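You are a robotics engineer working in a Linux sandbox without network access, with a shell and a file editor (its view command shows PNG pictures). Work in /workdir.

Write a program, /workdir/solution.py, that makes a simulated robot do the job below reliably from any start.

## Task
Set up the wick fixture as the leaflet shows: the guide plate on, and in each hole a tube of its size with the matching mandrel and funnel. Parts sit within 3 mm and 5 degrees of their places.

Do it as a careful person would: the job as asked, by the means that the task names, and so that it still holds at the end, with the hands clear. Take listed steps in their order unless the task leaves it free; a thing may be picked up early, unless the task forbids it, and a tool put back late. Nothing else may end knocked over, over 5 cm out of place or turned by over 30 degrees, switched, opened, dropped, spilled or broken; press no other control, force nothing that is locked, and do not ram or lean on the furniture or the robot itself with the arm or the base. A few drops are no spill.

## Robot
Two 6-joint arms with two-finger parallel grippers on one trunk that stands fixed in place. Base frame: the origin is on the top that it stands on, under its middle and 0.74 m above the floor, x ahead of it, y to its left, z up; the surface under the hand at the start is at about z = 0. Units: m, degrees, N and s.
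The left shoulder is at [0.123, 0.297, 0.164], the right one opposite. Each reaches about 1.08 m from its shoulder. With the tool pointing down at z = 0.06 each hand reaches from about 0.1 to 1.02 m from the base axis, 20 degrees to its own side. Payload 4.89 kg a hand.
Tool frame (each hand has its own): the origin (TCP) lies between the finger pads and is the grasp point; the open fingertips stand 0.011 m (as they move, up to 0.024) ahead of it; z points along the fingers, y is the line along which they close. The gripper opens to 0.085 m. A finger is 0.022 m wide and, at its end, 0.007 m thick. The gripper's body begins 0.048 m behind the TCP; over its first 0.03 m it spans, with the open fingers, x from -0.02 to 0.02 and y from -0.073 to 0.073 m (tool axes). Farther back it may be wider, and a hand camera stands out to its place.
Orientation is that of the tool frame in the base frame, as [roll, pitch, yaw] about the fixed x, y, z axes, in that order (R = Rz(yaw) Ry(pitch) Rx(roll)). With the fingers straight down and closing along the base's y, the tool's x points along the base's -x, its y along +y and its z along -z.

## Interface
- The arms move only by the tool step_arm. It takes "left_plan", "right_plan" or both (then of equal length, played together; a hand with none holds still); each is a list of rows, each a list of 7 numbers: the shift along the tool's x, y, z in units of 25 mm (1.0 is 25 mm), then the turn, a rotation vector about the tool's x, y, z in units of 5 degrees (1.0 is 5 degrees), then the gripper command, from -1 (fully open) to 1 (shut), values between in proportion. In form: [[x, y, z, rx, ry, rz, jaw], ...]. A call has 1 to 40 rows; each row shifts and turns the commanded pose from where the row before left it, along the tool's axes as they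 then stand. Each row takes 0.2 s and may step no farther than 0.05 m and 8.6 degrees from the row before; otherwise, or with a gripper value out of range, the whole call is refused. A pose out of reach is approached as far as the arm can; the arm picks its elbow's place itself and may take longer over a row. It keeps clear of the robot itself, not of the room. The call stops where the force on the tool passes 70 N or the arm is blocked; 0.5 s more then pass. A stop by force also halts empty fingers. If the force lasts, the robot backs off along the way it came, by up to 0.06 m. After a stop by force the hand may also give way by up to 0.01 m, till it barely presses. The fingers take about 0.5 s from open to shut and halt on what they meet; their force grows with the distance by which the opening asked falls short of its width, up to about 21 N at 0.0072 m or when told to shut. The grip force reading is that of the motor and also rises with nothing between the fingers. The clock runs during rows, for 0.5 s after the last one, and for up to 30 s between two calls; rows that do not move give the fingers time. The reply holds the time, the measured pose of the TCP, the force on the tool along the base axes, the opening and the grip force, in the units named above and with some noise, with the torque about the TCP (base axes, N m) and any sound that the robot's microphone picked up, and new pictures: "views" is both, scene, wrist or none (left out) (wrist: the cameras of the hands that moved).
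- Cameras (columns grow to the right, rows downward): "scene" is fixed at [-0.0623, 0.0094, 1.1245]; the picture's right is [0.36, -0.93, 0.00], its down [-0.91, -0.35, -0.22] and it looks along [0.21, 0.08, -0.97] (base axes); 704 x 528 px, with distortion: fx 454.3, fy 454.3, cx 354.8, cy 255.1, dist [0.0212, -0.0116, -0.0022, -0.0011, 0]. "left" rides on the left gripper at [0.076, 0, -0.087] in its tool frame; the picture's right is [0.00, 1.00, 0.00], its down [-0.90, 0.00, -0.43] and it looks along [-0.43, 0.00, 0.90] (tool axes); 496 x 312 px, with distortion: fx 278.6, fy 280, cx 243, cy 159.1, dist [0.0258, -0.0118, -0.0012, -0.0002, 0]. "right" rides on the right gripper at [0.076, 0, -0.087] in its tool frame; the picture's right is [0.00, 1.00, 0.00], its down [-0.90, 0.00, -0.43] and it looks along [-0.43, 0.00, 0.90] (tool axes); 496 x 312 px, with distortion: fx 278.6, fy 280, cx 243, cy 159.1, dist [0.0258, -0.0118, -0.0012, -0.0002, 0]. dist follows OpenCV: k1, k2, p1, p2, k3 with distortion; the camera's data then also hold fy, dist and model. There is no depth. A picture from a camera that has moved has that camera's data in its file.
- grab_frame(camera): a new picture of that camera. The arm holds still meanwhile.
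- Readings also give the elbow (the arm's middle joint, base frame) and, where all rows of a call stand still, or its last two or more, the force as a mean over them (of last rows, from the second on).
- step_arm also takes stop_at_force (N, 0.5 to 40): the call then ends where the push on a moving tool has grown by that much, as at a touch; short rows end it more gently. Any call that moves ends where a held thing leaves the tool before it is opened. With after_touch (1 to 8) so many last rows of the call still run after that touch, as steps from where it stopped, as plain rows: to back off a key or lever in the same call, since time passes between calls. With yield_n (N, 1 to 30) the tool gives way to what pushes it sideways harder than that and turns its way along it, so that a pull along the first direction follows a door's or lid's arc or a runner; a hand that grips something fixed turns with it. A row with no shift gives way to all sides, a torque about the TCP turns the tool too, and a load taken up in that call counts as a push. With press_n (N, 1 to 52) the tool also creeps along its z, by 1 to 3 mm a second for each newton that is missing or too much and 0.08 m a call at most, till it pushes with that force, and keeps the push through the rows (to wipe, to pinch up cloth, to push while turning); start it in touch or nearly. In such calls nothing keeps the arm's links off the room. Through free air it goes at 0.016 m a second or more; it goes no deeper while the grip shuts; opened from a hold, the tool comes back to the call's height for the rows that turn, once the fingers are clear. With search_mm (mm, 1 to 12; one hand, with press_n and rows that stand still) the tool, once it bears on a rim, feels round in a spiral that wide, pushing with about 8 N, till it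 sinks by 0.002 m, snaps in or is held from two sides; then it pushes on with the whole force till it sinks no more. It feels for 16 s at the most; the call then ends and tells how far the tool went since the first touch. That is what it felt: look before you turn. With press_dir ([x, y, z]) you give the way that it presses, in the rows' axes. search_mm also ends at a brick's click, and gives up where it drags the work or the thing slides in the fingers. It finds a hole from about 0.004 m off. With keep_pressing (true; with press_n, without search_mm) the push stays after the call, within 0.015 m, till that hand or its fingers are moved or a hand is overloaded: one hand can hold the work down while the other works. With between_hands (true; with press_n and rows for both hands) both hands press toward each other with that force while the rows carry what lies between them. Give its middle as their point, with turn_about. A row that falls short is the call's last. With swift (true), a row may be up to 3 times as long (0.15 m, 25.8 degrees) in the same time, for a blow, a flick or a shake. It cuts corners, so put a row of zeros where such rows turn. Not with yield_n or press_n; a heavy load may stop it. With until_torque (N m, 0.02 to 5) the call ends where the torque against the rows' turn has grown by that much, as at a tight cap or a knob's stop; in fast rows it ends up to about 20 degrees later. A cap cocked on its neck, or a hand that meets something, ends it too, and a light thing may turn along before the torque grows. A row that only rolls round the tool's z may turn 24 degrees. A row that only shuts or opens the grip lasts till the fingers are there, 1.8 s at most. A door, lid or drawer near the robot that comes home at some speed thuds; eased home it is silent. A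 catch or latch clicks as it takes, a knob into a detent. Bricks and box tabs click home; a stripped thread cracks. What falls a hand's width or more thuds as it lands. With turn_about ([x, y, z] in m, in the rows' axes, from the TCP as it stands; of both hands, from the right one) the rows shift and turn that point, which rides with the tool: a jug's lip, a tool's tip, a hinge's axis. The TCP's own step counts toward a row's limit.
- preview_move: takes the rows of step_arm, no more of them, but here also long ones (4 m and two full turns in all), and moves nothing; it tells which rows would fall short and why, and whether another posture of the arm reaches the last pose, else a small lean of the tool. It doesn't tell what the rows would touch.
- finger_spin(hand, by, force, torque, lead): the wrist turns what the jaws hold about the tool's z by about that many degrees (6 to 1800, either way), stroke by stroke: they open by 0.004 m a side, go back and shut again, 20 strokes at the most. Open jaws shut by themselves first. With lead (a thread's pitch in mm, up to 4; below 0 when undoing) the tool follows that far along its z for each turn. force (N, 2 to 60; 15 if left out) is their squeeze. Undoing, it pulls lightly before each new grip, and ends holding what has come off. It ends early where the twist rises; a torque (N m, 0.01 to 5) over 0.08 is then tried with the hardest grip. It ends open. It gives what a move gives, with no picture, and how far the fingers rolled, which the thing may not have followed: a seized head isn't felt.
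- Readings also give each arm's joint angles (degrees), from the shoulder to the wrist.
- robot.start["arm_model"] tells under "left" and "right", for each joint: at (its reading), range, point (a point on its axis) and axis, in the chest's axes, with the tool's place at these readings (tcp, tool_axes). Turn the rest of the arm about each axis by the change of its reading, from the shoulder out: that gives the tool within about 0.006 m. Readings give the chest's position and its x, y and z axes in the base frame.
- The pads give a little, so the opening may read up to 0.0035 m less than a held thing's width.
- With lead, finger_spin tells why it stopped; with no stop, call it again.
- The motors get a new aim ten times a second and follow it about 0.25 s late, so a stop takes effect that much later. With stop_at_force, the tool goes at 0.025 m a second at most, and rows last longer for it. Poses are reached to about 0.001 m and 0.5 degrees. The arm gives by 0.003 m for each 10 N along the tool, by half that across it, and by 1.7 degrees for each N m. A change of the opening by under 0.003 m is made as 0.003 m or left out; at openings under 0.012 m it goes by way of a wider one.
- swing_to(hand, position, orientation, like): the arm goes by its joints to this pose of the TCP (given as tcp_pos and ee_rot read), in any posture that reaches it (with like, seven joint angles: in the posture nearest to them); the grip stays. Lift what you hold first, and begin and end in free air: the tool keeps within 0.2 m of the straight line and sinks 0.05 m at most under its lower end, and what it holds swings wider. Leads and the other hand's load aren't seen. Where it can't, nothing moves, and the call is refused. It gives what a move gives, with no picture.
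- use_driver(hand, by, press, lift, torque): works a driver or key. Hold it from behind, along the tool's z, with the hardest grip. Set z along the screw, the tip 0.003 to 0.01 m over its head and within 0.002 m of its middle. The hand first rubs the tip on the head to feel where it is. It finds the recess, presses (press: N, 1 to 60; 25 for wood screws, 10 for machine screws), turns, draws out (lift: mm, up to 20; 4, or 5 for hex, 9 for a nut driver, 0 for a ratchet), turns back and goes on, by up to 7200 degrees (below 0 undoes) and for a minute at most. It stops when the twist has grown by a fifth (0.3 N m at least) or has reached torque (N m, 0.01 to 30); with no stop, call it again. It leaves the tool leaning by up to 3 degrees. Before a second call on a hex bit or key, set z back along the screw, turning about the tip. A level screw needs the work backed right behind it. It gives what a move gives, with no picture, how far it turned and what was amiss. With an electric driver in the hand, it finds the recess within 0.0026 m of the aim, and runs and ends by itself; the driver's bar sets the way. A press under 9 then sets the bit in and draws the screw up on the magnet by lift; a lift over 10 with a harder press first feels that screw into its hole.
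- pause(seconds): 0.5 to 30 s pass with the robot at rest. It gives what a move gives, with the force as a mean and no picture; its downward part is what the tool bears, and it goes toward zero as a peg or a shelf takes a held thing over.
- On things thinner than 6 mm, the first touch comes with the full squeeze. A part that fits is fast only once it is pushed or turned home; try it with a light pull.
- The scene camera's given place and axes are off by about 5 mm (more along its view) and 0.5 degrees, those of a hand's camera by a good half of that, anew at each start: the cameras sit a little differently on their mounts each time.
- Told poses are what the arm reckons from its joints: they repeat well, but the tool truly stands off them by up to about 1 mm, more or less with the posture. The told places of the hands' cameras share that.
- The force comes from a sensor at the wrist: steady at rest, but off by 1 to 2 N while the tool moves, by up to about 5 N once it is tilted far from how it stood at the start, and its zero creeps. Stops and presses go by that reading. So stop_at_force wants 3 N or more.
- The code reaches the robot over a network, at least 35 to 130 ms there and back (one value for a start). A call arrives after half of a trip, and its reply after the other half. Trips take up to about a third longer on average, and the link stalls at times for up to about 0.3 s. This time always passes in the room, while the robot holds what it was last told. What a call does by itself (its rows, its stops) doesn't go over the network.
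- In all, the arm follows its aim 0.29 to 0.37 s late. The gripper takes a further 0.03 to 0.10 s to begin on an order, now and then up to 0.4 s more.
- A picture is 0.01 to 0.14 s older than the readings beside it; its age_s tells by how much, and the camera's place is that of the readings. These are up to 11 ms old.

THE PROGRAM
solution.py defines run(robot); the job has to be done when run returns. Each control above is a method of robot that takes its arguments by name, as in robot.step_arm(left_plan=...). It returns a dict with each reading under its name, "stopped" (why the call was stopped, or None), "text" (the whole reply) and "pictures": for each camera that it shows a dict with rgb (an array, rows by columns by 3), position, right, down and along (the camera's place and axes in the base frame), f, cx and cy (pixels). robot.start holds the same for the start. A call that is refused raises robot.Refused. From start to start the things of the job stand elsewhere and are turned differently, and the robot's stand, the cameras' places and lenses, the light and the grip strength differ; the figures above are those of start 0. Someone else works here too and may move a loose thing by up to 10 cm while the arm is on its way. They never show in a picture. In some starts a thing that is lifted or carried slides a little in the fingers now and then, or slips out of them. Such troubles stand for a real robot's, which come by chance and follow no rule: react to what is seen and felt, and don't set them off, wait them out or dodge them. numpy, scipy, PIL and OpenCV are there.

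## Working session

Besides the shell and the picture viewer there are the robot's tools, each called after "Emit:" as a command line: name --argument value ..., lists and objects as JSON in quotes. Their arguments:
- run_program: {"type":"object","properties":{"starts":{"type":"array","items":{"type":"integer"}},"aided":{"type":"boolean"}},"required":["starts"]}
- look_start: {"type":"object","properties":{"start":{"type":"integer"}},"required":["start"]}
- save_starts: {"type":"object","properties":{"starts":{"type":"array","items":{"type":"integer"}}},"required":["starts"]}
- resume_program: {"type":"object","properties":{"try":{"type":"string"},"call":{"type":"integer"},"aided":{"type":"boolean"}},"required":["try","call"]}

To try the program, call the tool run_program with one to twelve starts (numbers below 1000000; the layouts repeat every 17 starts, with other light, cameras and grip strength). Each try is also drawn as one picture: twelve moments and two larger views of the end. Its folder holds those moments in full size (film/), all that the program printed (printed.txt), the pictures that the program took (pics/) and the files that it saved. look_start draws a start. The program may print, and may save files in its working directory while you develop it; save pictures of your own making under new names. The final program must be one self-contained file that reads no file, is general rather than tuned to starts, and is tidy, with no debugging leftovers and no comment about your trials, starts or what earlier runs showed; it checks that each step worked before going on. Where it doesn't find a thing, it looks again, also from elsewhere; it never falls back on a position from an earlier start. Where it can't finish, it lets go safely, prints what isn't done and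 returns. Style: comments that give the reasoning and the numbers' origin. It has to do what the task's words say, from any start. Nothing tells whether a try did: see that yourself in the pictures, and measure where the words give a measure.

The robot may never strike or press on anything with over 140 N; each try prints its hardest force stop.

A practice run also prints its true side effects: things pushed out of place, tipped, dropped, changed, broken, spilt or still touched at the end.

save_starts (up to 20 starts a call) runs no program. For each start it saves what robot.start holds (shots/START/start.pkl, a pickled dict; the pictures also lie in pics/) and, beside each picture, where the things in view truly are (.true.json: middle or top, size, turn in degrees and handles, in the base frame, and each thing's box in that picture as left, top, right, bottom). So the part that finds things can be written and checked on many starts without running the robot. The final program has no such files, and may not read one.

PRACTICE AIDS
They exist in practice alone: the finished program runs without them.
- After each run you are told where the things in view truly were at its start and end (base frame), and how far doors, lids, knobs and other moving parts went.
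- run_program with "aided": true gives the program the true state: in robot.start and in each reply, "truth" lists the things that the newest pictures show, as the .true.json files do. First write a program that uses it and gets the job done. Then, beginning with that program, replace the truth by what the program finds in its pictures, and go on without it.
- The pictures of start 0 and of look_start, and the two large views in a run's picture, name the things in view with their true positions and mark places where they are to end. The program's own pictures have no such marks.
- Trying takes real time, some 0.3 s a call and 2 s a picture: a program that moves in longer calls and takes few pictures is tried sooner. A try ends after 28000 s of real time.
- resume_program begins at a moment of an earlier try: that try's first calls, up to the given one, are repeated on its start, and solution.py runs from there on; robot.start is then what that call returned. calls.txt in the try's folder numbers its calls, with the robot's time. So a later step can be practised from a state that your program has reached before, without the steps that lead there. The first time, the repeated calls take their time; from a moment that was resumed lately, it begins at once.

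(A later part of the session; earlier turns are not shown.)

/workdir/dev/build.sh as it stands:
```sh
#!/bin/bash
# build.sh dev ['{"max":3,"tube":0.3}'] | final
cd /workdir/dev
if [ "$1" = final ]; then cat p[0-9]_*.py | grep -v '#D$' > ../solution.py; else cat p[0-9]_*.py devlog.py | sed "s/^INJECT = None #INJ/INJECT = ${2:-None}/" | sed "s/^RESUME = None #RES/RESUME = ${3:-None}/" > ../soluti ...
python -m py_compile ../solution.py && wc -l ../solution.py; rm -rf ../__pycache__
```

```bash
cd /workdir/dev && cat p5_place.py
```

```text
# ---------------------------------------------------------------- what is known of the table

@dataclass(eq=False)
class Part:
    kind: str
    wide: bool              # None for a rod till the fingers have measured it
    pose: np.ndarray
    seat: int = None        # which of SEATS it has been put in; the plate counts as in seat 0
    held: np.ndarray = None                         # its pose in the tool frame while it is gripped
    tried: list = field(default_factory=list)       # the plans made for it so far

    @property
    def shape(self):
        return PLATE if self.kind == "plate" else SHAPES[self.kind, self.wide is not False]

    @property
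    def width(self):
        if self.kind == "plate":
            return PLATE_SIZE[2 if self.on_edge else 1]
        return 2 * self.shape.radius

    @property
    def middle(self):
        return apply(self.pose, (0, 0, 0 if self.kind == "plate" else self.shape.length / 2))

    @property
    def is_rod(self):
        return self.kind in ("tube", "mandrel")

    @property
    def fallen(self):
        return self.kind != "plate" and lean(self.pose) > 10

    @property
    def on_edge(self):
        """The plate is wider than the gap between two racked rods, so if it falls in there it turns on its edge."""
        return self.kind == "plate" and abs(self.pose[2, 1]) > self.pose[2, 2]

    @property
    def is_lump(self):
        """A funnel on its side is about as long as it is wide, so the jaws can take it from any direction."""
        return self.kind == "funnel" and abs(self.pose[2, 2]) < 0.98

    @property
    def span(self):
        """The most that it can measure between the jaws: for a lump, from its rim aslant to its socket."""
        return np.hypot(self.shape.length, self.shape.radius + self.shape.radius_at(0)) if self.is_lump else self.width

    @property
    def opening(self):
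        """The fingers' opening on the way to it and back: less room to spare where it may lie in a corner."""
        cornered = lean(self.pose) < 10 if self.kind == "plate" else self.fallen
        return self.span + 2 * (0.005 if cornered else 0.009)

    @property
    def approach(self):
        """From how far above its grasp the hand goes straight down."""
        return 0.045 if self.fallen else KINDS[self.kind].grip_depth + HOVER

    @contextmanager
    def supposed_at(self, pose):
        """For a while, count the part at a pose, and then again where it last rested."""
        rested, self.pose = self.pose, pose
        try:
            yield
        finally:
            self.pose = rested

    def __str__(self):
        return {True: "wide ", False: "narrow ", None: ""}[self.wide] + self.kind

    def solid(self):
        if self.kind == "plate":
            return bar_solid(self.pose, PLATE_SIZE)
        return cylinder(*apply(self.pose, [(0, 0, 0), (0, 0, self.shape.length)]), self.shape.radius)

    def balls(self, pose):
        """Rows of x, y, z, radius that fill the part at this pose."""
        if self.kind == "plate":
            centres = list(itertools.product(np.linspace(-0.115, 0.115, 20), (-0.012, 0, 0.012), [-0.005]))
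            radii = np.full(len(centres), 0.0065)
        else:
            radius, length = self.shape.radius, self.shape.length
            heights = np.linspace(radius, length - radius, int(length / radius))
            centres, radii = heights[:, None] * UP, np.full(len(heights), 1.1 * radius)
        return np.column_stack([apply(pose, centres), radii])

    def gap(self, pose, solids):
        balls = self.balls(pose)
        return gap_to_solids(balls[None, :, :3], balls[:, 3], solids)[0]


def leaflet_solids(leaflet):
    """The sheet in strips, each as thick as the stand behind it, and the stand's foot."""
    strip = SHEET_HEIGHT / 6
    sheet = [Solid(leaflet @ frame(pitch=SHEET_LEAN) @ frame((0.025, 0, (row + 0.5) * strip + 2 * MM)),
                   (0.027, SHEET_WIDTH / 2, strip / 2)) for row in range(6)]
    return sheet + [Solid(leaflet @ frame((0.6 * STAND_DEPTH, 0, 0.04)), (0.4 * STAND_DEPTH, SHEET_WIDTH / 2, 0.04))]


def rack_holes(rack):
    return [rack @ frame((seat, 0, RACK_FLOOR - RACK_SIZE[2])) for seat in SEATS]


def copper(views, rack):
    """How much redder than blue the rods in a rack look."""
    points = np.vstack([apply(hole, np.linspace(0.05, 0.10, 12)[:, None] * UP) for hole in rack_holes(rack)])
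    colours = []
    for view in views:
        _, index, shown = view.shows(apply(inverse(view.camera), points))
        colours.append(view.image[index][shown])
    red, green, blue = np.vstack(colours).T
    return float(np.mean((red - blue) / (red + green + blue + 40)))


PARKED = (0.44, 0.50, 0.36, 0, 0)
# Where the left hand takes its survey pictures (x, y, z, yaw, pitch); the right one mirrors it.
# All are above the leaflet.  The second round sees what the arms and the leaflet hide in the first.
ROUNDS = (((0.38, 0.52, 0.36, 0, 35), (0.50, 0.45, 0.36, 0, 20), (0.44, 0.12, 0.36, 0, 10), (0.32, 0.14, 0.36, 0, 35)),
          ((0.30, 0.58, 0.36, -20, 35), (0.56, 0.52, 0.36, 0, 15), (0.58, 0.30, 0.36, 0, 15),
           (0.30, 0.28, 0.34, -70, 10), (0.20, 0.14, 0.33, -20, 30), (0.34, -0.04, 0.33, 0, 30)))
# Yaw, pitch and distance from the block for calibrating a camera: as varied as the leaflet leaves room for.
OVER_BLOCK = ((0, 35, 0.19), (50, 0, 0.15), (0, -20, 0.20), (-40, 0, 0.26), (-110, 0, 0.15), (-40, 0, 0.14))


class Workplace:
    """The two hands, and the things that they have to find and keep clear of."""

    def __init__(self, robot):
        self.hands = [Hand(robot, side) for side in ("left", "right")]
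        self.troubles = Setback, robot.Refused
        self.leaflet = self.block = None
        self.racks, self.parts, self.first_views = [], [], []

    def room(self, without=()):
        """Everything on the table as solids; what has not been found yet may be anywhere."""
        # The table is 1.2 m wide with the fixture in its middle, and furniture stands 0.2 m off its end.
        # Till the fixture is found the furniture may be nearer, though not where a hand already is.
        solids = []
        for hand in self.hands:
            side = hand.arm.inward
            free = max(0.68, side * hand.pose[1, 3] + 0.13) if self.block is None else side * self.block[1, 3] + 0.77
            solids.append(Solid(frame((0.9, side * (free + 0.5), 0)), (0.65, 0.5, 0.55)))
        if self.leaflet is None:
            return solids + [Solid(frame((0.80, 0, 0)), (0.45, 1.0, 0.27))]
        # It ends some 0.16 m behind the stand's middle; things as tall as the leaflet stand beyond.
        beyond = Solid(frame(self.leaflet[:3, 3] + (0.78, 0, 0)), (0.50, 1.5, 0.27))
        solids += leaflet_solids(self.leaflet) + [beyond]
        if not self.parts:
            return solids       # till the parts are found, the hands stay above the tallest of them
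        feet = apply(self.block, [(post, 0, 0) for post in POSTS])
        solids += self.bars() + [cylinder(foot, foot + (PIN_TOP - BLOCK_SIZE[2]) * UP, 0.006) for foot in feet]
        return solids + [part.solid() for part in self.parts if part not in without]

    def other(self, hand):
        return self.hands[1 - self.hands.index(hand)]

    def station(self, hand, station):
        x, y, z, yaw, pitch = station
        return tool((x, y * hand.arm.inward, z), yaw * hand.arm.inward, pitch)

    def gap(self, hand, poses, opening, without=(), load=None):
        """For each pose, the least gap to anything while the other arm is parked."""
        other = self.other(hand)
        robot = MAST + other.arm.solids(self.station(other, PARKED), FULLY_OPEN)
        room_gap, robot_gap = hand.arm.gaps(np.asarray(poses), opening, self.room(without), robot, load)
        return np.minimum(room_gap, robot_gap)

    def go(self, hand, pose, without=(), load=None):
        """Bring a hand to a pose by a clear way."""
        other = self.other(hand)
        room, robot = self.room(without), MAST + other.arm.solids(other.pose, other.opening)
        # The robot has the last word on how near it may come to itself; if it objects, keep farther off.
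        for caution in (0.0, 0.25, 0.5, 1.0):
            way = route(hand.coordinates(hand.aim), hand.coordinates(pose),
                        lambda poses: hand.arm.gaps(poses, hand.opening, room, robot, load), caution)
            if way is not None and hand.can_follow(way):
                return hand.follow(way)
            dbg("   no way", hand.side, caution, way is None)  #D
        raise NoWay(f"the {hand.side} arm finds no clear way")

    def park(self, hand):
        pose = self.station(hand, PARKED)
        if np.linalg.norm((hand.aim - pose)[:3]) > 0.02:
            self.go(hand, pose)

    def call(self, hand):
        """Give the table to this hand."""
        self.park(self.other(hand))

    def look(self, hand, without=()):
        """A picture in which whatever stands in front of other things is marked, save these parts."""
        view, other = hand.look(), self.other(hand)
        # Of its own arm, a camera can see the links from the base to the forearm.
        view.hide_solids(MAST[:4] + hand.arm.solids(hand.pose, hand.opening, 0.01)[:5]
                         + other.arm.solids(other.pose, other.opening, 0.01)[:-1])
        view.hide_hand(other.pose, other.opening)
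        if self.leaflet is not None:
            view.hide_solids(leaflet_solids(self.leaflet))
        for part in self.parts:
            if part not in without and part.kind != "plate":
                balls = part.balls(part.pose)
                view.hide_balls(balls[:, :3], balls[:, 3])
        return view

    def look_from(self, hand, pose, without=()):
        """A picture from an empty hand, its fingers out of the way."""
        self.go(hand, pose)
        if hand.asked_opening < FULLY_OPEN:
            hand.grip(FULLY_OPEN)
        return self.look(hand, without)

    def look_at(self, hand, target, pitches, without=(), earlier=(), dislike=lambda sights: 0, drop=0.0):
        """A picture of a point from the best free place; none if there is no such place.

        It is taken from another side than the earlier ones.  dislike rates lines of sight, and
        the other hand keeps room to go down by drop.
        """
        choices = np.array(list(itertools.product(range(-180, 180, 10), pitches, (0.21, 0.25, 0.30))))
        poses = tools(np.column_stack([np.zeros((len(choices), 3)), choices[:, :2], np.zeros(len(choices))]))
        cameras = poses @ hand.mount.told
        sights = cameras[:, :3, 2]
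        poses[:, :3, 3] = target - cameras[:, :3, 3] - choices[:, 2:] * sights
        # With the wrist near the arm's own axis, the elbow swings far for a small move.
        wrists = np.linalg.norm((poses[:, :3, 3] - Arm.REACH_BACK * poses[:, :3, 2] - hand.arm.base)[:, :2], axis=1)
        costs = (dislike(sights) + 20 * choices[:, 2] + 0.05 * np.abs(choices[:, 1] - pitches[0])
                 + 30 * np.maximum(0.25 - wrists, 0))
        for view in earlier:
            costs[sights @ view.camera[:3, 2] > np.cos(np.radians(28))] = np.inf
        other = self.other(hand)
        robot = MAST + [solid for depth in (0, drop)
                        for solid in other.arm.solids(shifted(other.pose, -depth * UP), other.opening)]
        costs[np.min(hand.arm.gaps(poses, FULLY_OPEN, self.room(), robot), axis=0) < 1.5 * ROOM_MARGIN] = np.inf
        for index in np.argsort(costs)[:min(np.isfinite(costs).sum(), 12):4]:
            with suppress(NoWay):
                return [self.look_from(hand, poses[index], without)]
        return []

    def look_round(self, hand, stations, without=()):
        self.call(hand)
        views = []
        for station in stations:
            with suppress(NoWay):
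                views.append(self.look_from(hand, self.station(hand, station), without))
        return views

    def survey(self):
        """Find everything, and learn how both cameras sit."""
        for hand in self.hands:
            if hand.aim[2, 3] < PARKED[2]:
                hand.line_to(shifted(hand.aim, (PARKED[2] - hand.aim[2, 3]) * UP))
        # The hand that is farther out on its own side parks first.
        hands = sorted(self.hands, key=lambda hand: hand.aim[1, 3] * hand.arm.inward)
        views = []
        # The least scores lie between what a thing and what its nearest likeness give.  A doubtful find calls for
        # the second round; after that, less has to do for a thing in shade, and the close looks will test it.
        for stations, strictness in zip(ROUNDS, (1.0, 0.7)):
            for hand in hands:
                views += self.look_round(hand, stations)
            try:
                if self.block is None:
                    self.find_fixture(views, hands[::-1], strictness)
                return self.find_parts(views, strictness)
            except Setback as setback:
                dbg("survey setback", setback)  #D
                failure = setback
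        raise failure

    def find_fixture(self, views, hands, strictness):
        # The leaflet comes first, as its straight edges could pass for the block.
        if self.leaflet is None:
            leaflet, share = find_leaflet(views)
            dbg("leaflet", leaflet, share)  #D
            if share < 0.7 * strictness:        # the real funnels could pass for four of its ten spots
                raise Setback("the leaflet was not found")
            self.leaflet = leaflet
            for view in views:
                view.hide_solids(leaflet_solids(leaflet))
        block, score = find_bars(views, BLOCK)[0]
        dbg("block", block, score)  #D
        if score < 0.65 * strictness:
            raise Setback("the fixture was not found")
        for hand in hands:
            hand.block = self.calibrate(hand, block)
        self.block = hands[0].block

    def calibrate(self, hand, block):
        """Turning and tilting the hand over the block tells the camera's own error from the block's place."""
        self.call(hand)
        side = hand.arm.inward
        poses = np.array([tool(block[:3, 3], side * yaw, pitch) @ frame((0, 0, -ahead))
                          for yaw, pitch, ahead in OVER_BLOCK])
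        views = []
        for pose in poses[self.gap(hand, poses, FULLY_OPEN) > ROBOT_MARGIN]:
            with suppress(NoWay):
                views.append(self.look_from(hand, pose))
        if len(views) < 3:
            raise Setback(f"the {hand.side} hand cannot look at the fixture")
        block, _ = best_match(views, BLOCK, around(block, x=(0.008, 0.002), y=(0.008, 0.002), yaw=(2, 1)), blur=3)
        block, support = calibrate(views, block)
        dbg("calibrated", hand.side, len(views), block, support, hand.mount.fix)  #D
        if support < 0.6:
            raise Setback("the fixture does not look as it should")
        return block

    def bars(self):
        return [bar_solid(self.block, BLOCK_SIZE)] + [bar_solid(rack, RACK_SIZE) for rack in self.racks]

    def of_table(self, views):
        """Copies of views with the block and the racks marked, which hide funnels and look much like the plate."""
        views = copy.deepcopy(views)
        for view in views:
            view.hide_solids(self.bars())
        return views

    def find_parts(self, views, strictness):
        # Long straight edges abound, so a rack is known by the rods that stand in it.
        stem = SHAPES["tube", False].sunk(RACK_SIZE[2])
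        racks = [(np.mean([best_match(views, stem, around(hole, x=(0.003, 0.001), y=(0.003, 0.001)), blur=1.0)[1]
                           for hole in rack_holes(rack)]), rack) for rack, _ in find_bars(views, RACK)[:6]]
        racks = sorted(racks, key=lambda pair: -pair[0])
        dbg("racks", np.array([r[0] for r in racks]), *[r[1] for r in racks[:2]], [copper(views, r[1]) for r in racks[:2]])  #D
        if len(racks) < 2 or racks[1][0] < 0.4 * strictness:
            raise Setback("the racks were not found")
        racks = sorted((rack for _, rack in racks[:2]), key=lambda rack: -copper(views, rack))
        parts = [Part(kind, None, hole) for kind, rack in zip(("tube", "mandrel"), racks) for hole in rack_holes(rack)]
        self.racks, self.first_views = racks, views
        views = self.of_table(views)
        plates = [(pose, score) for pose, score in find_bars(views, PLATE)
                  if np.linalg.norm((pose - self.block)[:2, 3]) > 0.04]
        dbg("plate", plates[0][0], [round(s, 2) for _, s in plates[:3]])  #D
        if not plates or plates[0][1] < 0.5 * strictness:
            raise Setback("the guide plate was not found")
        parts.append(Part("plate", None, plates[0][0]))
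        for wide in (True, False):
            for place, strength in funnel_candidates(views, wide, 2):
                dbg("funnel", wide, place, strength)  #D
                if strength < 0.15 * strictness:
                    raise Setback("a funnel was not found")
                parts.append(Part("funnel", wide, frame((*place, 0))))
        self.parts = parts
```

```bash
cd /workdir/dev && cat p6_sight.py
```

```text
# ------------------------------------------------------------------------ seeing where a part is

SEEN = 0.33             # least score: metal shows only part of its outline against any one background


@dataclass
class Kind:
    """How a kind of part is held and where it ends."""
    grip_depth: float       # how far below its top the fingertips go
    seated: float           # height of its origin in the finished fixture
    entry: float            # height of its origin when it just touches what it goes into or onto
    push: float             # N that end a careful descent; the reading wanders by 2 N
    slack: float = 0.0045   # how far from its seat's height it counts as home; a catch holds it 8 mm or more above
    seen: float = SEEN      # least score at rest


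# In the leaflet's order.  A tube stands on its hole's floor at 8 mm, so its mouth is at 118 mm.  The mandrel
# rests in the tube's cone and reaches up to 145.5 mm, and a funnel's socket takes the tube's last 10 mm.
# A mandrel can only catch on its tube's rim, and its thin, bright steel shows poorly.
KINDS = {"plate": Kind(0.0075, PLATE_TOP, PIN_TOP + PLATE_SIZE[2], 6.0),
         "tube": Kind(0.027, 0.008, PLATE_TOP, 5.0),
         "mandrel": Kind(0.022, 0.0205, 0.118, 4.0, slack=0.010, seen=0.23),
         "funnel": Kind(0.015, 0.108, 0.1455, 4.0)}
FROM_THE_SIDE, FROM_ABOVE = (-40, -30, -20), (15, 30, 0, -15)       # pitches of a hand that looks


class Sight(Workplace):
    """Measures parts on the table, in the fingers and in the fixture, and finds lost ones."""

    def in_seat(self, kind, seat=0):
        return next((part for part in self.parts if part.kind == kind and part.seat == seat), None)

    def free_seat(self, part):
        if part.kind == "plate":
            return 0
        return next((seat for seat, wide in enumerate(SEAT_IS_WIDE)
                     if part.wide in (wide, None) and not self.in_seat(part.kind, seat)), None)

    def goal(self, block, part, seat):
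        along = 0 if part.kind == "plate" else SEATS[seat]
        return block @ frame((along, 0, KINDS[part.kind].seated - BLOCK_SIZE[2]))

    def locate(self, views, part):
        """Fit a part that rests about where it was last seen; tells how well the pictures bear it out."""
        level = frame(part.middle, heading(part.pose[:2, 0]))
        if part.is_rod and not part.fallen:
            # From above, a thin rod cannot be told to a millimetre; the hole that it stands in can.
            rack = min(self.racks, key=lambda rack: np.linalg.norm((rack - part.pose)[:2, 3]))
            if np.abs(inverse(rack) @ part.pose)[0, 3] > RACK_SIZE[0] / 2:
                return 1.0      # it stands in the fixture, where examine() has just measured it
            rack, _ = best_match(views, RACK, around(rack, x=(0.004, 0.001), y=(0.004, 0.001), yaw=(1, 1)))
            rack, support = fit(views, RACK, rack, (2, 2, 0.1, 0.05, 0.05, 1))
            part.pose = min(rack_holes(rack), key=lambda hole: np.linalg.norm((hole - part.pose)[:2, 3]))
        else:
            turn = 0 if part.kind == "funnel" else 2
            # On its edge the plate shows little of where it is lengthwise, and examine() has just told that.
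            along = 0.002 if part.on_edge else 0.010
            grid = around(part.pose, level, x=(along, 0.001), y=(0.010, 0.001), yaw=(turn, 1))
            pose, _ = best_match(views, part.shape, grid, stay=0.03)
            part.pose, support = fit(views, part.shape, pose, (3, 3, 0.1, 0.05, 0.05, 2), level)
        dbg("  located", part, part.pose, support, truth_of(part))  #D
        return support

    def watch(self, hand, part, seat):
        """The other hand's pictures of a part in this hand over its seat, from two sides."""
        def dislike(sights):
            # Best is a look along the jaws' line, about which the part can swing, and not along the row of seats.
            level = unit(sights * (1, 1, 0))
            along_jaws, along_row = np.abs(level @ hand.aim[:3, 1]), np.abs(level @ self.block[:3, 0])
            return 10 * (1 - along_jaws) + 30 * np.maximum(along_row - 0.88, 0)

        views, drop = [], part.pose[2, 3] - KINDS[part.kind].seated
        for _ in range(2):
            views += self.look_at(self.other(hand), part.pose[:3, 3] + 0.02 * UP, FROM_THE_SIDE,
                                  [part, self.in_seat("tube", seat)], views, dislike, drop)
        return views

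    def in_hand(self, hand, views, part):
        """Where a part now sits in the fingers, and its score.

        It can slide and swing between the pads, but not across them.
        """
        pads = hand.pose @ frame((0, 0, fingertip(hand.opening) - PAD))
        spread = (1.5, 0.7, 1, 0.5, 1, 0.5)
        near = dict(x=(0.002, 0.0005), z=(0.003, 0.001), pitch=(1.5, 0.5))
        far = dict(x=(0.008, 0.002), z=(0.012, 0.003), pitch=(30, 1))
        stayed = settle(views, part.shape, around(part.pose, pads, **near), spread, pads)
        rough, _ = best_match(views, part.shape, around(part.pose, pads, **far), stay=0.1)
        slid = settle(views, part.shape, around(rough, pads, **near), spread, pads)
        # Reflections in the metal can pass for a slide, so one has to fit clearly better.
        pose, score = slid if slid[1] > stayed[1] + 0.03 else stayed
        dbg("  in hand", inverse(pads) @ pose @ inverse(part.pose) @ pads, stayed[1], slid[1], "opening", hand.opening, len(views), truth_of(part, pose))  #D
        return pose, score

    def sight_seat(self, hand, views, part, seat):
        """The part's goal as these pictures show it, from the thing that it goes into or onto."""
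        goal = self.goal(hand.block, part, seat)
        if part.kind == "plate":
            return goal         # the block is fixed, and each arm has measured it
        if part.kind == "tube":
            pose, support = fit(views, PLATE, self.in_seat("plate").pose, (1, 1, 0.1, 0.05, 0.05, 0.3))
            if support < 0.35:
                raise Setback("the plate is not seen on its posts")
            goal[:2, 3] = apply(pose, (SEATS[seat], 0, 0))[:2]
        else:
            tube = self.in_seat("tube", seat)
            shape = self.outside_seat(tube)
            grid = around(self.goal(hand.block, tube, seat), x=(0.002, 0.0005), y=(0.002, 0.0005))
            pose, _ = best_match(views, shape, grid)
            mouth = pose @ frame(shape.length * UP)
            pose, support = fit(views, shape, pose, (1, 1, 0.1, 0.3, 0.3, 0.05), mouth, (2, 1.5, 1.5))
            goal[:2, 3] = apply(pose, shape.length * UP)[:2]
        dbg("  seat", goal, support, (goal - self.goal(hand.block, part, seat))[:2, 3] * 1000)  #D
        # The play in the holes is about a millimetre, so the block alone does where the view is poor.
        return goal if support > 0.5 else self.goal(hand.block, part, seat)

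    def outside_seat(self, part):
        """What shows of a part that is home."""
        kind = KINDS[part.kind]
        return part.shape.sunk(kind.entry - kind.seated) if part.is_rod else part.shape

    def at_seat(self, views, part, goal):
        """The pose and score of a part that is home or has caught a little above."""
        grid = around(shifted(goal, 0.006 * UP), x=(0.002, 0.001), y=(0.002, 0.001), z=(0.009, 0.001))
        pose, _ = best_match(views, self.outside_seat(part), grid, blur=1.0)
        return settle(views, self.outside_seat(part), [pose], (0.7, 0.7, 1, 0.5, 0.5, 0.5))

    def is_home(self, part, goal, pose, score):
        error = inverse(goal) @ pose
        dbg("check", part, error, score, truth_of(part, pose))  #D
        kind = KINDS[part.kind]
        return (score > kind.seen and np.linalg.norm(error[:2, 3]) < 3 * MM and abs(error[2, 3]) < kind.slack
                and lean(error) < (1.5 if part.kind == "plate" else 4))

    # -- finding a part again

    def resting_pose(self, views, part, guess):
        """The pose and score of a part near a guess, in whichever way it has come to rest."""
        shape = part.shape
        if part.kind == "plate":
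            return match_plate(views, guess)
        if part.kind == "funnel":
            level = frame(apply(guess, shape.length / 2 * UP))
            ways = [frame((*level[:2, 3], 0)), frame((*level[:2, 3], shape.length), pitch=180)]
            ways += [lying(shape, level[:2, 3], yaw) for yaw in range(0, 360, 15)]
            grids = [around(way, level, x=(0.014, 0.002), y=(0.014, 0.002)) for way in ways]
            return max((settle(views, shape, grid, (2, 2, 0.1, 0.05, 0.05, 8), level) for grid in grids),
                       key=lambda match: match[1])
        if lean(guess) > 10:
            return match_fallen_rod(views, shape, guess, self.bars() + [self.in_seat("plate").solid()])
        grid = around(guess, x=(0.002, 0.001), y=(0.002, 0.001), pitch=(2, 1), roll=(2, 1))
        return guess, best_match(views, shape.sunk(RACK_SIZE[2]), grid, blur=1.0)[1]

    def examine(self, part, guess, seat=None):
        """Look closely from three sides whether a part is about there, or in that seat, and how."""
        part.pose = guess
        target = part.middle + (0.03 * UP if part.is_rod and not part.fallen else 0)

        def dislike(sights):
            # Nothing should stand in the way, and only views across a fallen rod tell how high it lies.
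            lines = target - sights[:, None] * np.linspace(0.015, 0.10, 10)[:, None]
            blocked = gap_to_solids(lines, 0.005, self.room([part])) < 0
            return 20 * blocked * (seat is None) + 10 * part.fallen * np.abs(sights @ guess[:3, 2])

        for hand in sorted(self.hands, key=lambda hand: -target[1] * hand.arm.inward):
            self.call(hand)
            views = []
            for _ in range(3):
                pitches = FROM_ABOVE if seat is None else FROM_THE_SIDE + (0,)
                views += self.look_at(hand, target, pitches, [part], views, dislike)
            if len(views) > 1:
                break
        else:
            return False
        if seat is not None:
            part.pose, score = self.at_seat(views, part, guess)
            part.seat = seat if self.is_home(part, guess, part.pose, score) else None
        else:
            part.pose, score = self.resting_pose(views, part, guess)
        dbg("examined", part, part.pose, lean(part.pose), score, len(views), truth_of(part))  #D
        # Anywhere but home, a part has more ways to be mistaken.
        return part.seat is not None or score > KINDS[part.kind].seen + 0.04

    def guesses(self, views, part):
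        """Where pictures from high above suggest a part, best first."""
        if part.kind == "plate":
            matches = find_bars(self.of_table(views), PLATE)[:3] + find_leaning_plate(views, self.first_views)[:1]
            dbg("  guesses", *[x for m in matches for x in (*m, part.gap(m[0], self.bars()))])  #D
            # The block has the same length and holes, so a match that lies inside it is none.
            return [pose for pose, score in sorted(matches, key=lambda match: -match[1])
                    if score > 0.3 and part.gap(pose, self.bars()) > -0.006]
        if part.kind == "funnel":
            spots = funnel_candidates(self.of_table(views), part.wide, 3)
            return [frame((*place, 0)) for place, strength in spots if strength > 0.1]
        rack = self.racks[part.kind == "mandrel"]
        apart, at_fixture = [], []
        for pose in find_fallen_rods(views, self.first_views, part.shape):
            level = level_at(part.shape, pose)
            # A rod falls between its rack and the fixture, and may roll about three times its length.
            if np.linalg.norm(np.linspace(rack, self.block, 10)[:, :2, 3] - level[:2, 3], axis=1).min() < 0.35:
                # The plate's edges are new too and pass for a rod, so places at the fixture come last.
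                near = (np.abs(inverse(self.block) @ level)[:2, 3] < (0.14, 0.035)).all()
                (at_fixture if near else apart).append(pose)
        # On or in its own rack it is hard to tell from the other rods at this distance.
        on_rack = shifted(lying(part.shape, rack[:2, 3], heading(rack[:2, 0])), RACK_SIZE[2] * UP)
        holes = [hole for hole in rack_holes(rack)
                 if all(np.linalg.norm((hole - other.pose)[:2, 3]) > 0.01 for other in self.parts if other is not part)]
        return apart[:2] + [on_rack] + holes + at_fixture[:3]

    def find_again(self, part, near_seat):
        """Look where a part was to go, where it last rested, and then over the whole table."""
        last, seat = part.pose, self.free_seat(part)
        if near_seat and seat is not None and self.examine(part, self.goal(self.block, part, seat), seat):
            return
        if last[2, 3] < 0.05 and self.examine(part, last):
            return
        views = []
        for stations in ROUNDS:
            for hand in self.hands:
                views += self.look_round(hand, stations, [part])
            if any(self.examine(part, guess) for guess in self.guesses(views, part)):
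                return
        part.pose = last
        raise Setback(f"the {part} is not to be found")
```

```bash
cd /workdir/dev && cat p7_job.py
```

```text
# ------------------------------------------------------------------------------------ the job

HOVER = 0.010           # gap at which the hand stops for a last look
TIGHT = 0.003           # least gap to other things at a grasp
SWING = 7.0             # room for a carried part to swing; at the plate's ends it doubles the usual margin
TRIES = 10              # for each part; each stroke that draws a fallen one out of a corner takes one


def grasps(part, anywhere=False):
    """Tool poses that take a part as it rests, with what speaks against each.

    To go into the fixture it is held by its top or middle; to be brought elsewhere it may be held anywhere.
    """
    depth, axis = KINDS[part.kind].grip_depth, part.pose[:3, 2]
    asides = [0]        # how far the pads may be set off its middle, across the jaws' line
    tilt = np.eye(4)
    if part.kind == "plate":
        # It is taken from whichever side is uppermost, as if that were level, with the hand leaning along.
        # On its edge, the fingertips can go down almost to its middle.
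        side = np.sign(part.pose[2, 1]) * part.on_edge
        upper = part.pose @ frame((0, side * 0.010, -abs(side) * PLATE_SIZE[2] / 2), roll=-90 * side)
        axis, tilt = UP, upper @ inverse(frame(part.middle, heading(part.pose[:2, 0])))
        tops = [(part.middle, 0)]
        asides = np.linspace(-0.105, 0.105, 15) if anywhere and not part.on_edge else [0, -0.02, 0.02]
        yaws = heading(part.pose[:2, 0]) + np.array([0, 180])
    elif anywhere and part.is_lump:
        tops, asides = [(apply(part.pose, 0.75 * part.shape.length * UP), 0)], [0, -0.005, 0.005]
        yaws = heading(axis) + np.arange(-180, 180, 15)
    else:
        shares = np.linspace(1, 0.25, 5) if anywhere and part.is_rod and part.fallen else [1]
        tops = [(apply(part.pose, share * part.shape.length * UP), 10 * abs(share - 0.625)) for share in shares]
        yaws = np.arange(-180, 180, 15) if abs(axis[2]) > 0.98 else heading(axis) + np.array([0, 180])
    if axis[2] < -0.98:
        pitches = (55, -45)     # from its head onto its side is 100 degrees: all that the table leaves the hand
    elif part.fallen and not anywhere:
        pitches = (35, -35, 45, -45, 55, 25, -25)       # aslant, so that the hand can turn it upright
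    else:
        pitches = (0, 15, -15, 30, -25, 45, 55)
    poses, costs = [], []
    for (top, cost), aside, yaw, pitch in itertools.product(tops, asides, yaws, pitches):
        # The pads' lowest corner goes to the grip depth, but keeps a millimetre off the table.
        corner = PAD * (np.cos(np.radians(pitch)) + abs(np.sin(np.radians(pitch))))
        pads = top + ((0.008 if part.fallen else corner) - depth) * axis + apply(frame(yaw=yaw), (aside, 0, 0))
        pads[2] = max(pads[2], corner + MM)
        poses.append(tool(pads, yaw, pitch) @ frame((0, 0, PAD - fingertip(part.width))))
        # Flat on the pads it is held more surely than by two corners.
        by_corners = part.is_lump * abs(np.sin(2 * np.radians(yaw - heading(axis))))
        costs.append(cost + 200 * min(abs(aside), 0.02) + 4 * by_corners + 0.1 * abs(pitch) + 0.01 * abs(wrap(yaw)))
    return tilt @ poses, np.array(costs)


def raised(poses, height):
    poses = np.array(poses)
    poses[..., 2, 3] += height
    return poses


def tightness(gaps):
    """The cost of a gap: none from the usual margin up, and no way at all under the least."""
    return np.where(gaps < TIGHT, np.inf, np.maximum(ROOM_MARGIN - gaps, 0) / MM)


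class NoGrasp(Setback):
    """There is no room for a hand at a part."""


@dataclass
class Plan:
    cost: float
    hand: Hand = None
    grasp: np.ndarray = None
    stopover: np.ndarray = None     # where a part is brought that cannot go straight to its seat
    slid: bool = False              # whether it gets there without being lifted


class Job(Sight):
    """Takes the parts to the fixture, one by one."""

    # -- choosing how to hold a part

    def column(self, hand, poses, rise, part):
        """The least gap while the open hand goes straight up from each pose."""
        return np.min([self.gap(hand, raised(poses, height), part.opening, [part])
                       for height in (0, rise / 2, rise)], axis=0)

    def way_out(self, part, pose):
        """How far a part at this pose has to rise to be free of what it stands in or on."""
        heights = np.arange(0.02, 0.13, 0.005)
        balls = part.balls(pose)
        free = gap_to_solids(balls[:, :3] + heights[:, None, None] * UP, balls[:, 3], self.room([part])) > HOVER
        return heights[free.argmax()]

    def setting(self, hand, part, held, goal):
        """The best tool pose that has a held part at its goal, and its cost; round parts may be turned at will."""
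        if part.kind == "plate":
            turns = (0, 180)
        elif lean(goal) < 10:
            turns = range(0, 360, 15)
        else:
            # On its side, it is turned so that the jaws are level: for a lump, as it lay.
            turns = (0,) if part.is_lump else np.array([90, 270]) - heading(held[1, :2])
        poses = np.array([goal @ frame(yaw=turn) for turn in turns]) @ inverse(held)
        yaws, pitches, _ = np.transpose([tool_angles(pose) for pose in poses])
        costs = tightness(self.column(hand, poses, self.way_out(part, goal), part)) + 0.03 * np.abs(yaws)
        costs[(poses[:, 2, 2] > -0.4) | (np.abs(pitches) > 66)] = np.inf
        return poses[costs.argmin()], costs.min()

    def options(self, part, hands, anywhere=False):
        """The grasps for which there is room, best first; ones like those that have failed come later."""
        poses, costs = grasps(part, anywhere)
        plans = []
        for hand in hands:
            total = costs + tightness(self.column(hand, poses, part.approach, part))
            # Other things being equal, each hand keeps to its own side.
            total += 2 * (part.pose[1, 3] * hand.arm.inward < 0)
            for failed in part.tried:
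                total += 6 * (failed.hand is hand) * (np.abs(poses - failed.grasp)[:, :3].sum(axis=(1, 2)) < 0.1)
            plans += [Plan(cost, hand, pose) for cost, pose in zip(total, poses) if np.isfinite(cost)]
        return sorted(plans, key=lambda plan: plan.cost)

    def cheapest(self, part, options, goal):
        """The option that best serves both ends of the trip to a goal."""
        best = Plan(np.inf)
        for option in options:
            if option.cost < best.cost:
                cost = option.cost + self.setting(option.hand, part, inverse(option.grasp) @ part.pose, goal)[1]
                best = min(best, Plan(cost, option.hand, option.grasp), key=lambda plan: plan.cost)
        return best

    def serves(self, part, pose, goal):
        """Whether a part could be taken from a pose to its goal with room to spare."""
        with part.supposed_at(pose):
            return self.cheapest(part, self.options(part, self.hands)[:12], goal).cost < 16

    def around_part(self, part, off_bases):
        """All that a part on the table has to keep clear of, with a radius of off_bases round each arm's foot."""
        bases = [cylinder(hand.arm.base, hand.arm.base + UP, off_bases) for hand in self.hands]
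        return self.room([part]) + MAST + bases

    def stopovers(self, part, goal):
        """Poses in which to let a part go on free table, nearest first, so that it can be taken to its goal."""
        places = itertools.product(np.arange(0.15, self.leaflet[0, 3] + 0.1, 0.06),
                                   self.block[1, 3] + np.arange(-0.48, 0.5, 0.06))
        # Close to its own base an arm has too little room to turn the hand.
        solids = self.around_part(part, 0.21)
        for place in sorted(places, key=lambda place: np.linalg.norm(place - part.middle[:2])):
            for yaw in range(0, 360, 45):
                if part.on_edge:
                    # Stood on its lower edge at twice the 15 degrees at which it tips, it lies down flat.
                    pose = frame((*place, 0.021), yaw, roll=60 * np.sign(part.pose[2, 1]))
                    rest = frame((*place, PLATE_SIZE[2]), yaw)
                else:
                    pose = rest = lying(part.shape, place, yaw)
                # It may roll a little when it is let go.
                if part.gap(rest, solids) > 0.04 and self.serves(part, rest, goal):
                    yield pose

    def relays(self, part, options, goal):
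        """Plans to lay a part where it can be taken afresh."""
        for stopover in itertools.islice(self.stopovers(part, goal), 30):
            plan = self.cheapest(part, options, stopover)
            if plan.hand is not None:
                yield replace(plan, stopover=stopover)

    def drags(self, plate, options, goal):
        """Plans to slide the plate straight to where a hand can take it by its middle, shortest first."""
        solids = self.around_part(plate, Arm.BASE_RADIUS)
        least = min(plate.gap(plate.pose, solids) - MM, ROOM_MARGIN / 2)
        # It stays a half length inside the table's sides, which are 0.6 m from the fixture.
        farthest = max(abs((plate.pose - self.block)[1, 3]), 0.48)
        ways = [frame(yaw=heading(plate.pose[:2, 0]) + turn)[:3, 0] for turn in range(0, 360, 30)]
        for distance in np.arange(0.01, 0.25, 0.01):
            ways = [way for way in ways if plate.gap(shifted(plate.pose, distance * way), solids) > least
                    and abs((plate.pose - self.block)[1, 3] + distance * way[1]) <= farthest]
            for way in ways:
                stopover = shifted(plate.pose, distance * way)
                # It has to serve with some way to spare, as it is measured anew there.
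                if all(self.serves(plate, shifted(stopover, -spare * way), goal) for spare in (0, 0.015)):
                    for option in options:
                        path = [shifted(option.grasp, length * way) for length in np.linspace(0, distance, 8)]
                        if self.column(option.hand, path, plate.approach, plate).min() > TIGHT:
                            yield replace(option, stopover=stopover, slid=True)

    def plan(self, part, hands):
        """How to take a part to its seat, or else to a place from which that can be done."""
        seat = self.free_seat(part)
        if seat is None:
            raise Setback(f"there is no seat left for a {part}")
        goal = self.goal(self.block, part, seat)
        plan = self.cheapest(part, self.options(part, hands), goal)
        if plan.hand is None:
            options = self.options(part, hands, anywhere=True)[:40]
            detours = self.drags if part.kind == "plate" and not part.on_edge else self.relays
            plan = next(detours(part, options, goal), None) if options else None
        if plan is None:
            raise NoGrasp(f"no hand can take the {part} where it is")
        dbg("plan", part, plan.hand.side, plan.cost, plan.grasp[:3, 3], tool_angles(plan.grasp), plan.stopover)  #D
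        return plan

    # -- moving a part

    def way_to_open(self, part):
        """The direction, across or along a fallen part, in which it soonest comes to where a hand can take it."""
        rested, room = part.pose, self.room([part])
        level = level_at(part.shape, rested)
        ways = [level[:3, 1], -level[:3, 1], level[:3, 0], -level[:3, 0]]
        least = min(part.gap(rested, room), 0) - MM
        for distance in np.arange(0.01, 0.15, 0.01):
            ways = [way for way in ways if part.gap(shifted(rested, distance * way), room) > least]
            for way in ways:
                with part.supposed_at(shifted(rested, distance * way)):
                    if self.options(part, self.hands, anywhere=True):
                        return way
        raise Setback(f"the {part} lies out of the hands' reach")

    def draw_aside(self, part):
        """Draw a part that lies too near to something toward the open, under the shut fingertips.

        If it rolls it comes along by half of the stroke, so the stroke is twice what they reach beyond it.
        """
        balls, way = part.balls(part.pose), self.way_to_open(part)
        choices = list(itertools.product((0.004, 0.008, 0.012, 0.018), balls[::2], (0, 180)))
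        poses = np.array([tool(ball[:3] + part.shape.radius * UP + (PAD - beyond) * way, heading(way) + turn)
                          @ frame((0, 0, -fingertip(0))) for beyond, ball, turn in choices])
        strokes = np.array([2 * beyond * way for beyond, _, _ in choices])
        ends = np.array([shifted(pose, stroke) for pose, stroke in zip(poses, strokes)])
        options = []
        for hand in self.hands:
            gaps = np.min([self.gap(hand, each, 0, [part]) for each in (poses, raised(poses, 0.03), ends)], axis=0)
            for gap, (beyond, ball, _), pose, stroke in zip(gaps, choices, poses, strokes):
                # Room for the fingers counts most, then a long stroke, then a hold near the middle.
                cost = 5 * max(2 - gap / MM, 0) - beyond / MM + 100 * np.linalg.norm(ball[:3] - part.middle)
                options.append((cost, gap, hand, pose, stroke))
        _, gap, hand, pose, stroke = min(options, key=lambda option: option[0])
        dbg("roll out", hand.side, gap, pose, stroke)  #D
        # The way down is felt, so fingers that graze the leaflet on it do no harm.
        if gap < -0.006:
            raise Setback(f"the {part} lies out of the hands' reach")
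        self.call(hand)
        hand.grip(0.0)
        self.go(hand, raised(pose, 0.03))
        hand.feel(-0.036 * UP, 3.0, 2 * MM)
        hand.wipe(stroke, 3.0)
        part.pose = shifted(part.pose, stroke * (1 + abs(way @ part.pose[:3, 2])) / 2)

    def approach(self, part):
        """Bring an open hand over a part, looking twice on the way; returns the plan for it."""
        plan = self.plan(part, self.hands)
        hand, above = plan.hand, part.approach
        try:
            self.call(hand)
            over = raised(plan.grasp, above)
            stands = np.array([over @ frame((0, 0, -0.05)), raised(over, 0.05), over])
            self.go(hand, stands[np.minimum(self.gap(hand, stands, hand.opening), ROOM_MARGIN).argmax()])
            hand.grip(part.opening)
            views = [self.look(hand, [part])]
            if self.locate(views, part) < 0.4:
                raise Setback(f"the {part} is not where it was")
            plan = self.plan(part, [hand])
            self.go(hand, raised(plan.grasp, above))
        finally:
            part.tried.append(plan)
        views.append(self.look(hand, [part]))
        before = part.pose
        if self.locate(views[1:], part) < 0.4 or np.linalg.norm((part.pose - before)[:3, 3]) > 5 * MM:
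            raise Setback(f"the {part} has moved")
        self.locate(views, part)
        poses, _ = grasps(part, plan.stopover is not None)
        plan.grasp = poses[np.linalg.norm((poses - plan.grasp)[:, :3], axis=(1, 2)).argmin()]
        hand.line_to(raised(plan.grasp, above))
        return plan

    def grip(self, hand, part, grasp):
        """Go down onto a part and take it."""
        hand.feel((grasp - hand.aim)[2, 3] * UP, 4.0)
        if np.linalg.norm((hand.pose - grasp)[:3, 3]) > 2.5 * MM:
            raise Setback(f"the fingers did not get to the {part}")
        hand.grip(0.0)
        dbg("gripped", hand.opening, hand.force, (hand.pose - grasp)[:3, 3] * 1000)  #D
        if not part.width - 0.0035 < hand.opening < part.span + 0.0035:
            hand.grip(part.opening)
            raise Setback(f"the fingers missed the {part}")
        if part.is_rod:
            # The two sizes are 2 mm apart, and the opening reads them to 0.4 mm.
            part.wide = bool(hand.opening > SHAPES[part.kind, True].radius + SHAPES[part.kind, False].radius + 0.2 * MM)
        part.held = inverse(hand.pose) @ part.pose
        part.held[1, 3] -= (inverse(hand.pose) @ part.solid().pose)[1, 3]       # the jaws have centred it
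        self.look(hand)  #D
        dbg("  closed", truth_of(part, hand.pose @ part.held))  #D

    def check_grip(self, hand, part):
        if not hand.holding:
            raise Setback(f"the {part} has slipped out")

    def draw_out(self, hand, part, height):
        """Lift a held part straight up.  One that binds would take other things along, so it is left in."""
        start = hand.aim
        free = hand.feel(height * UP, 8.0, 2 * MM + height / 10)
        self.check_grip(hand, part)
        if not free:
            hand.feel((start - hand.aim)[2, 3] * UP, 8.0)
            self.let_go(hand, part)
            raise Setback(f"the {part} binds")

    def carry(self, hand, part, pose):
        # It may swing in the fingers, so the farther it stands out of them, the more room it gets.
        load = part.balls(part.held)
        load[:, 3] += np.radians(SWING) * np.linalg.norm(load[:, :3], axis=1)
        try:
            self.go(hand, pose, [part], load)
        except NoWay:
            self.go(hand, pose, [part], part.balls(part.held))      # out of a corner, the usual margin has to do
        self.check_grip(hand, part)

    def line_up(self, hand, part, seat):
        """Hold a part over its seat and measure both, till they agree; returns the tool pose that has it home."""
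        kind = KINDS[part.kind]
        pose, cost = self.setting(hand, part, part.held, self.goal(hand.block, part, seat))
        if np.isinf(cost):
            raise Setback(f"the {part} cannot be set down as it is held")
        for _ in range(4):
            self.carry(hand, part, raised(pose, kind.entry - kind.seated + 2 * HOVER))
            with part.supposed_at(hand.pose @ part.held):
                # A hand's own camera looks along a rod and cannot tell its lean; the plate it sees well.
                views = [] if part.kind == "plate" else self.watch(hand, part, seat)
                views.append(self.look(hand, [part, self.in_seat("tube", seat)]))
                now, score = self.in_hand(hand, views, part)
            if score < SEEN:
                raise Setback(f"the {part} is not seen in the fingers")
            part.held, balls = inverse(hand.pose) @ now, part.balls(now)
            for view in views:
                view.hide_balls(balls[:, :3], balls[:, 3])
            goal = self.sight_seat(hand, views, part, seat)
            if part.kind == "plate":
                goal = goal @ frame(yaw=180 * (goal[:3, 0] @ now[:3, 0] < 0))
            else:
                goal = frame(goal[:3, 3]) @ inverse(along_axis(now[:3, 3], now[:3, 2])) @ now
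            pose = goal @ inverse(part.held)
            dbg("  error", inverse(now) @ goal)  #D
            # A small correction comes out true without another look.
            if np.linalg.norm((now - goal)[:2, 3]) < 7 * MM and lean(now) < 3.5:
                return pose
        raise Setback(f"the {part} does not stay still in the fingers")

    def lower(self, hand, part, pose, rise):
        """Lower a held part till the tool is at pose, feeling it past edges; tells whether it got there."""
        kind, before = KINDS[part.kind], np.inf
        hand.line_to(raised(pose, rise))
        while True:
            hand.feel(((pose - hand.pose)[2, 3] - kind.slack) * UP, kind.push)
            self.check_grip(hand, part)
            aside, above = np.linalg.norm((hand.pose - pose)[:2, 3]), (hand.pose - pose)[2, 3]
            dbg("  feel", 0, above * 1000, (hand.pose - pose)[:2, 3] * 1000, hand.force, hand.opening)  #D
            if aside > 7 * MM or above < kind.slack or above > before - 2 * MM:
                return aside < 7 * MM and above < kind.slack
            before = above
            # The holes leave half a millimetre of play, and a tube catches at the top of its cone: first on
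            # the plate, and 10 mm above its seat on the block, where only a tilt can move its foot.
            if part.kind == "tube" and above < 0.015:
                hand.rock(pose, np.r_[(pose @ part.held)[:2, 3], PLATE_TOP - PLATE_SIZE[2] / 2], kind.push)
            else:
                hand.search(kind.push + 1, 3 * MM)

    def let_go(self, hand, part):
        hand.grip(part.opening)
        hand.line_to(raised(hand.aim, KINDS[part.kind].grip_depth + 0.04), 0.02)

    def put(self, hand, part):
        """Seat a held part, and check by eye that it is home."""
        kind, seat = KINDS[part.kind], self.free_seat(part)
        if seat is None:
            raise Setback(f"there is no seat left for a {part}")
        rise = kind.entry - kind.seated + HOVER
        for _ in range(3):
            pose = self.line_up(hand, part, seat)
            if self.lower(hand, part, pose, rise):
                break
            self.draw_out(hand, part, (pose - hand.pose)[2, 3] + rise)
        else:
            raise Setback(f"the {part} does not go home")
        goal = self.goal(hand.block, part, seat)
        # The plays of plate, tube and funnel add up to nearly 3 mm, and a search leaves them all at one side.
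        aside = (goal - hand.pose @ part.held)[:3, 3] * (1, 1, 0)
        if part.kind == "funnel" and np.linalg.norm(aside) > MM:
            hand.feel(aside + 0.5 * MM * UP, kind.push, MM)
        part.pose = goal
        self.let_go(hand, part)
        views = [self.look(eye, [part]) for eye in ([hand] if part.kind == "plate" else self.hands)]
        if not self.is_home(part, goal, *self.at_seat(views, part, goal)):
            raise Setback(f"the {part} does not look home")
        part.seat = seat

    def set_down(self, hand, part, goal):
        """Put a held part on the table or into its rack, and never let it fall."""
        with suppress(Setback):
            self.call(hand)
            pose, rise = self.setting(hand, part, part.held, goal)[0], self.way_out(part, goal)
            self.carry(hand, part, raised(pose, rise + HOVER))
            if part.is_rod and lean(goal) < 10:
                self.lower(hand, part, pose, rise)
        if hand.holding:
            hand.feel(-hand.aim[2, 3] * UP, KINDS[part.kind].push)
            part.pose = hand.pose @ part.held
            self.let_go(hand, part)

    def drag(self, hand, plate, goal):
        """Slide the plate over the table: lifted by one end, it would tip out of the fingers."""
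        hand.feel((goal - plate.pose)[:3, 3] * (1, 1, 0), 8.0, 0.01)
        plate.pose = shifted(plate.pose, (hand.pose @ plate.held - plate.pose)[:3, 3] * (1, 1, 0))
        self.let_go(hand, plate)

    def place(self, part):
        try:
            plan = self.approach(part)
        except NoGrasp:
            if part.fallen:
                self.draw_aside(part)
            raise
        hand, rested = plan.hand, part.pose
        self.grip(hand, part, plan.grasp)
        if plan.slid:
            self.drag(hand, part, plan.stopover)
            return
        try:
            self.draw_out(hand, part, self.way_out(part, rested) + 0.005)
            if plan.stopover is None:
                self.put(hand, part)
        finally:
            if hand.holding:
                self.set_down(hand, part, rested if plan.stopover is None else plan.stopover)

    def withdraw(self):
        """Take both hands straight up from whatever they are at; tells whether one had a part at the fixture."""
        at_fixture = False
        for hand in self.hands:
            if hand.asked_opening < FULLY_OPEN and hand.aim[2, 3] < PARKED[2] - 0.03:
                at_fixture |= bool((np.abs(inverse(self.block) @ hand.pose)[:2, 3] < (0.14, 0.06)).all())
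                hand.feel(0.05 * UP, 10.0, 0.01)
        return at_fixture

    def finish(self, part):
        """Seat one part, finding it again after each setback; tells whether it is home."""
        near_seat = None
        for _ in range(TRIES):
            try:
                if near_seat is not None:
                    self.find_again(part, near_seat)
                if part.seat is None:
                    self.place(part)
            except self.troubles as trouble:
                print(f"{part}: {trouble}")
                dbg("SETBACK", part, trouble, truth_of(part))  #D
            if part.seat is not None:
                return True
            near_seat = self.withdraw()
        return False

    def work(self):
        """Follow the leaflet; a step that cannot be finished ends the job, as the next ones rest on it."""
        for kind in KINDS:
            if not all([self.finish(part) for part in self.parts if part.kind == kind]):
                return


def run(robot):
    job = Job(robot)
    try:
        job.survey()
        job.work()
    except job.troubles as trouble:
        print(f"Stopped: {trouble}")
    for hand in job.hands:
        with suppress(*job.troubles):
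            job.park(hand)
    left = [str(part) for part in job.parts if part.seat is None] if job.parts else ["all parts"]
    print("Not in place: " + ", ".join(left) if left else "The fixture is set up.")
```

```bash
cd /workdir/dev && cp ../solution.py ../tmp/final_055_candidate.py && ./build.sh dev None '("052_start39","plate",[],None,None)'; ls ../tries 2>/dev/null | tail -5; ls ..
```

```text
2310 ../solution.py
dev
pics
runs
shots
solution.py
start0
tmp
```

Emit:
resume_program --try "052_start39" --call 309 --aided true

```text
start 39: the program ran to its end; ended at 668 s after 136 calls; force stops 0; side effects: none; picture: runs/055_start39/film.png
truly, at the start (base frame, m): guide plate middle [0.49, 0.275, 0.005], turned 67.0 degrees; wide copper tube middle [0.4, 0.223, 0.06], turned -90.0 degrees; thick mandrel middle [0.4, -0.292, 0.068], turned -90.0 degrees; wide funnel middle [0.515, -0.441, 0.016], turned 10.0 degrees; narrow copper tube middle [0.4, 0.267, 0.06], turned -90.0 degrees; thin mandrel middle [0.4, -0.384, 0.068], turned -90.0 degrees; narrow copper tube middle [0.4, 0.132, 0.06], turned -90.0 degrees; thin mandrel middle [0.401, -0.428, 0.068], turned -90.0 degrees; narrow funnel middle [0.303, -0.309, 0.016], turned 162.0 degrees; wide copper tube middle [0.4, 0.178, 0.06], turned -90.0 degrees; thick mandrel middle [0.4, -0.337, 0.068], turned -90.0 degrees; wide funnel middle [0.41, 0.014, 0.016], turned 40.0 degrees; wick leaflet middle [0.576, -0.099, 0.133], turned -86.0 degrees
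truly, at the end (base frame, m): guide plate middle [0.34, -0.08, 0.067], turned 90.0 degrees; wide copper tube middle [0.4, 0.223, 0.06], turned -90.0 degrees; thick mandrel middle [0.4, -0.292, 0.068], turned -90.0 degrees; wide funnel middle [0.515, -0.441, 0.016], turned 10.0 degrees; narrow copper tube middle [0.4, 0.267, 0.06], turned -90.0 degrees; thin mandrel middle [0.4, -0.384, 0.068], turned -90.0 degrees; narrow copper tube middle [0.402, 0.13, 0.06], turned -75.0 degrees; thin mandrel middle [0.401, -0.428, 0.068], turned -90.0 degrees; narrow funnel middle [0.303, -0.309, 0.016], turned 162.0 degrees; wide copper tube middle [0.398, 0.18, 0.06], turned -75.0 degrees; thick mandrel middle [0.4, -0.337, 0.068], turned -90.0 degrees; wide funnel middle [0.41, 0.014, 0.016], turned 40.0 degrees
calls 137 pics 36 sim 667.7 cpu 103
```

```bash
cd /workdir && grep -v '^ ' runs/055_start39/printed.txt | cut -c1-220 | head -40; cd dev && ./build.sh final && cmp ../solution.py ../tmp/final_055_candidate.py && grep -n 'dbg\|truth\|#D\|INJECT\|RESUME\|open(' ../solution.py
```

```text
calls 137 pics 36 sim 667.7 cpu 103
2110 ../solution.py
1843:    def way_to_open(self, part):
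1862:        balls, way = part.balls(part.pose), self.way_to_open(part)
```

```bash
cd /workdir && ls runs/055_start39 | head -20; for f in runs/055_start39/*.txt runs/055_start39/*.log; do [ -f $f ] && echo "== $f" && grep -E 'SETBACK|plan |check|gripped|examined' $f | cut -c1-200 | head -30; done
```

```text
calls.txt
debug.txt
film
film.png
log.pkl
pics
printed.txt
solution.py
== runs/055_start39/calls.txt
== runs/055_start39/debug.txt
[11 t448] examined plate [483.0,277.9,10.0][63.8,0.0,0.0] 0.000188 0.09071 3 T[guide [31.0,60.9,-42.0] tilt 80 yaw 54.0]
[48 t520] examined plate [447.5,219.8,48.4][54.6,14.3,-81.0] 81.24 0.6601 3 T[guide [-0.5,-0.2,0.6] tilt 80 yaw 54.0]
[48 t520] plan plate left 3.246 [0.4586,0.2197,0.073] [54.645,14.321,9.045] [510.0,279.0,21.0][90.0,-0.0,-60.0]
[52 t527] plan plate left 3.248 [0.4577,0.2181,0.073] [54.7632,14.3208,9.045] [510.0,279.0,21.0][90.0,-0.0,-60.0]
[58 t533] gripped 0.0101 [-0.3,0.0,1.4] [0.4759,0.1298,-0.4636]
[76 t569] examined plate [509.1,277.4,15.7][90.4,0.1,-81.2] 81.23 0.3431 3 T[guide [-14.0,-4.6,10.0] tilt 0 yaw 90.0]
[113 t637] examined plate [526.8,281.6,10.1][90.4,0.0,-0.0] 0.003363 0.8138 3 T[guide [-1.2,-0.4,0.1] tilt 0 yaw 90.0]
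[113 t637] plan plate left 3.583 [0.5268,0.2816,0.0254] [-89.5508,-0.0027,0.002] None
[117 t642] plan plate left 3.583 [0.5273,0.2812,0.0254] [-89.5051,-0.0047,0.002] None
[123 t649] gripped 0.036 [-1.4,-0.9,1.3] [-0.5234,-0.1223,0.3711]
[133 t662] check plate [0.3,0.1,1.4][0.1,-0.2,-0.0] 0.8449 T[guide [-1.0,-0.0,1.5] tilt 0 yaw 90.0]
== runs/055_start39/printed.txt
```

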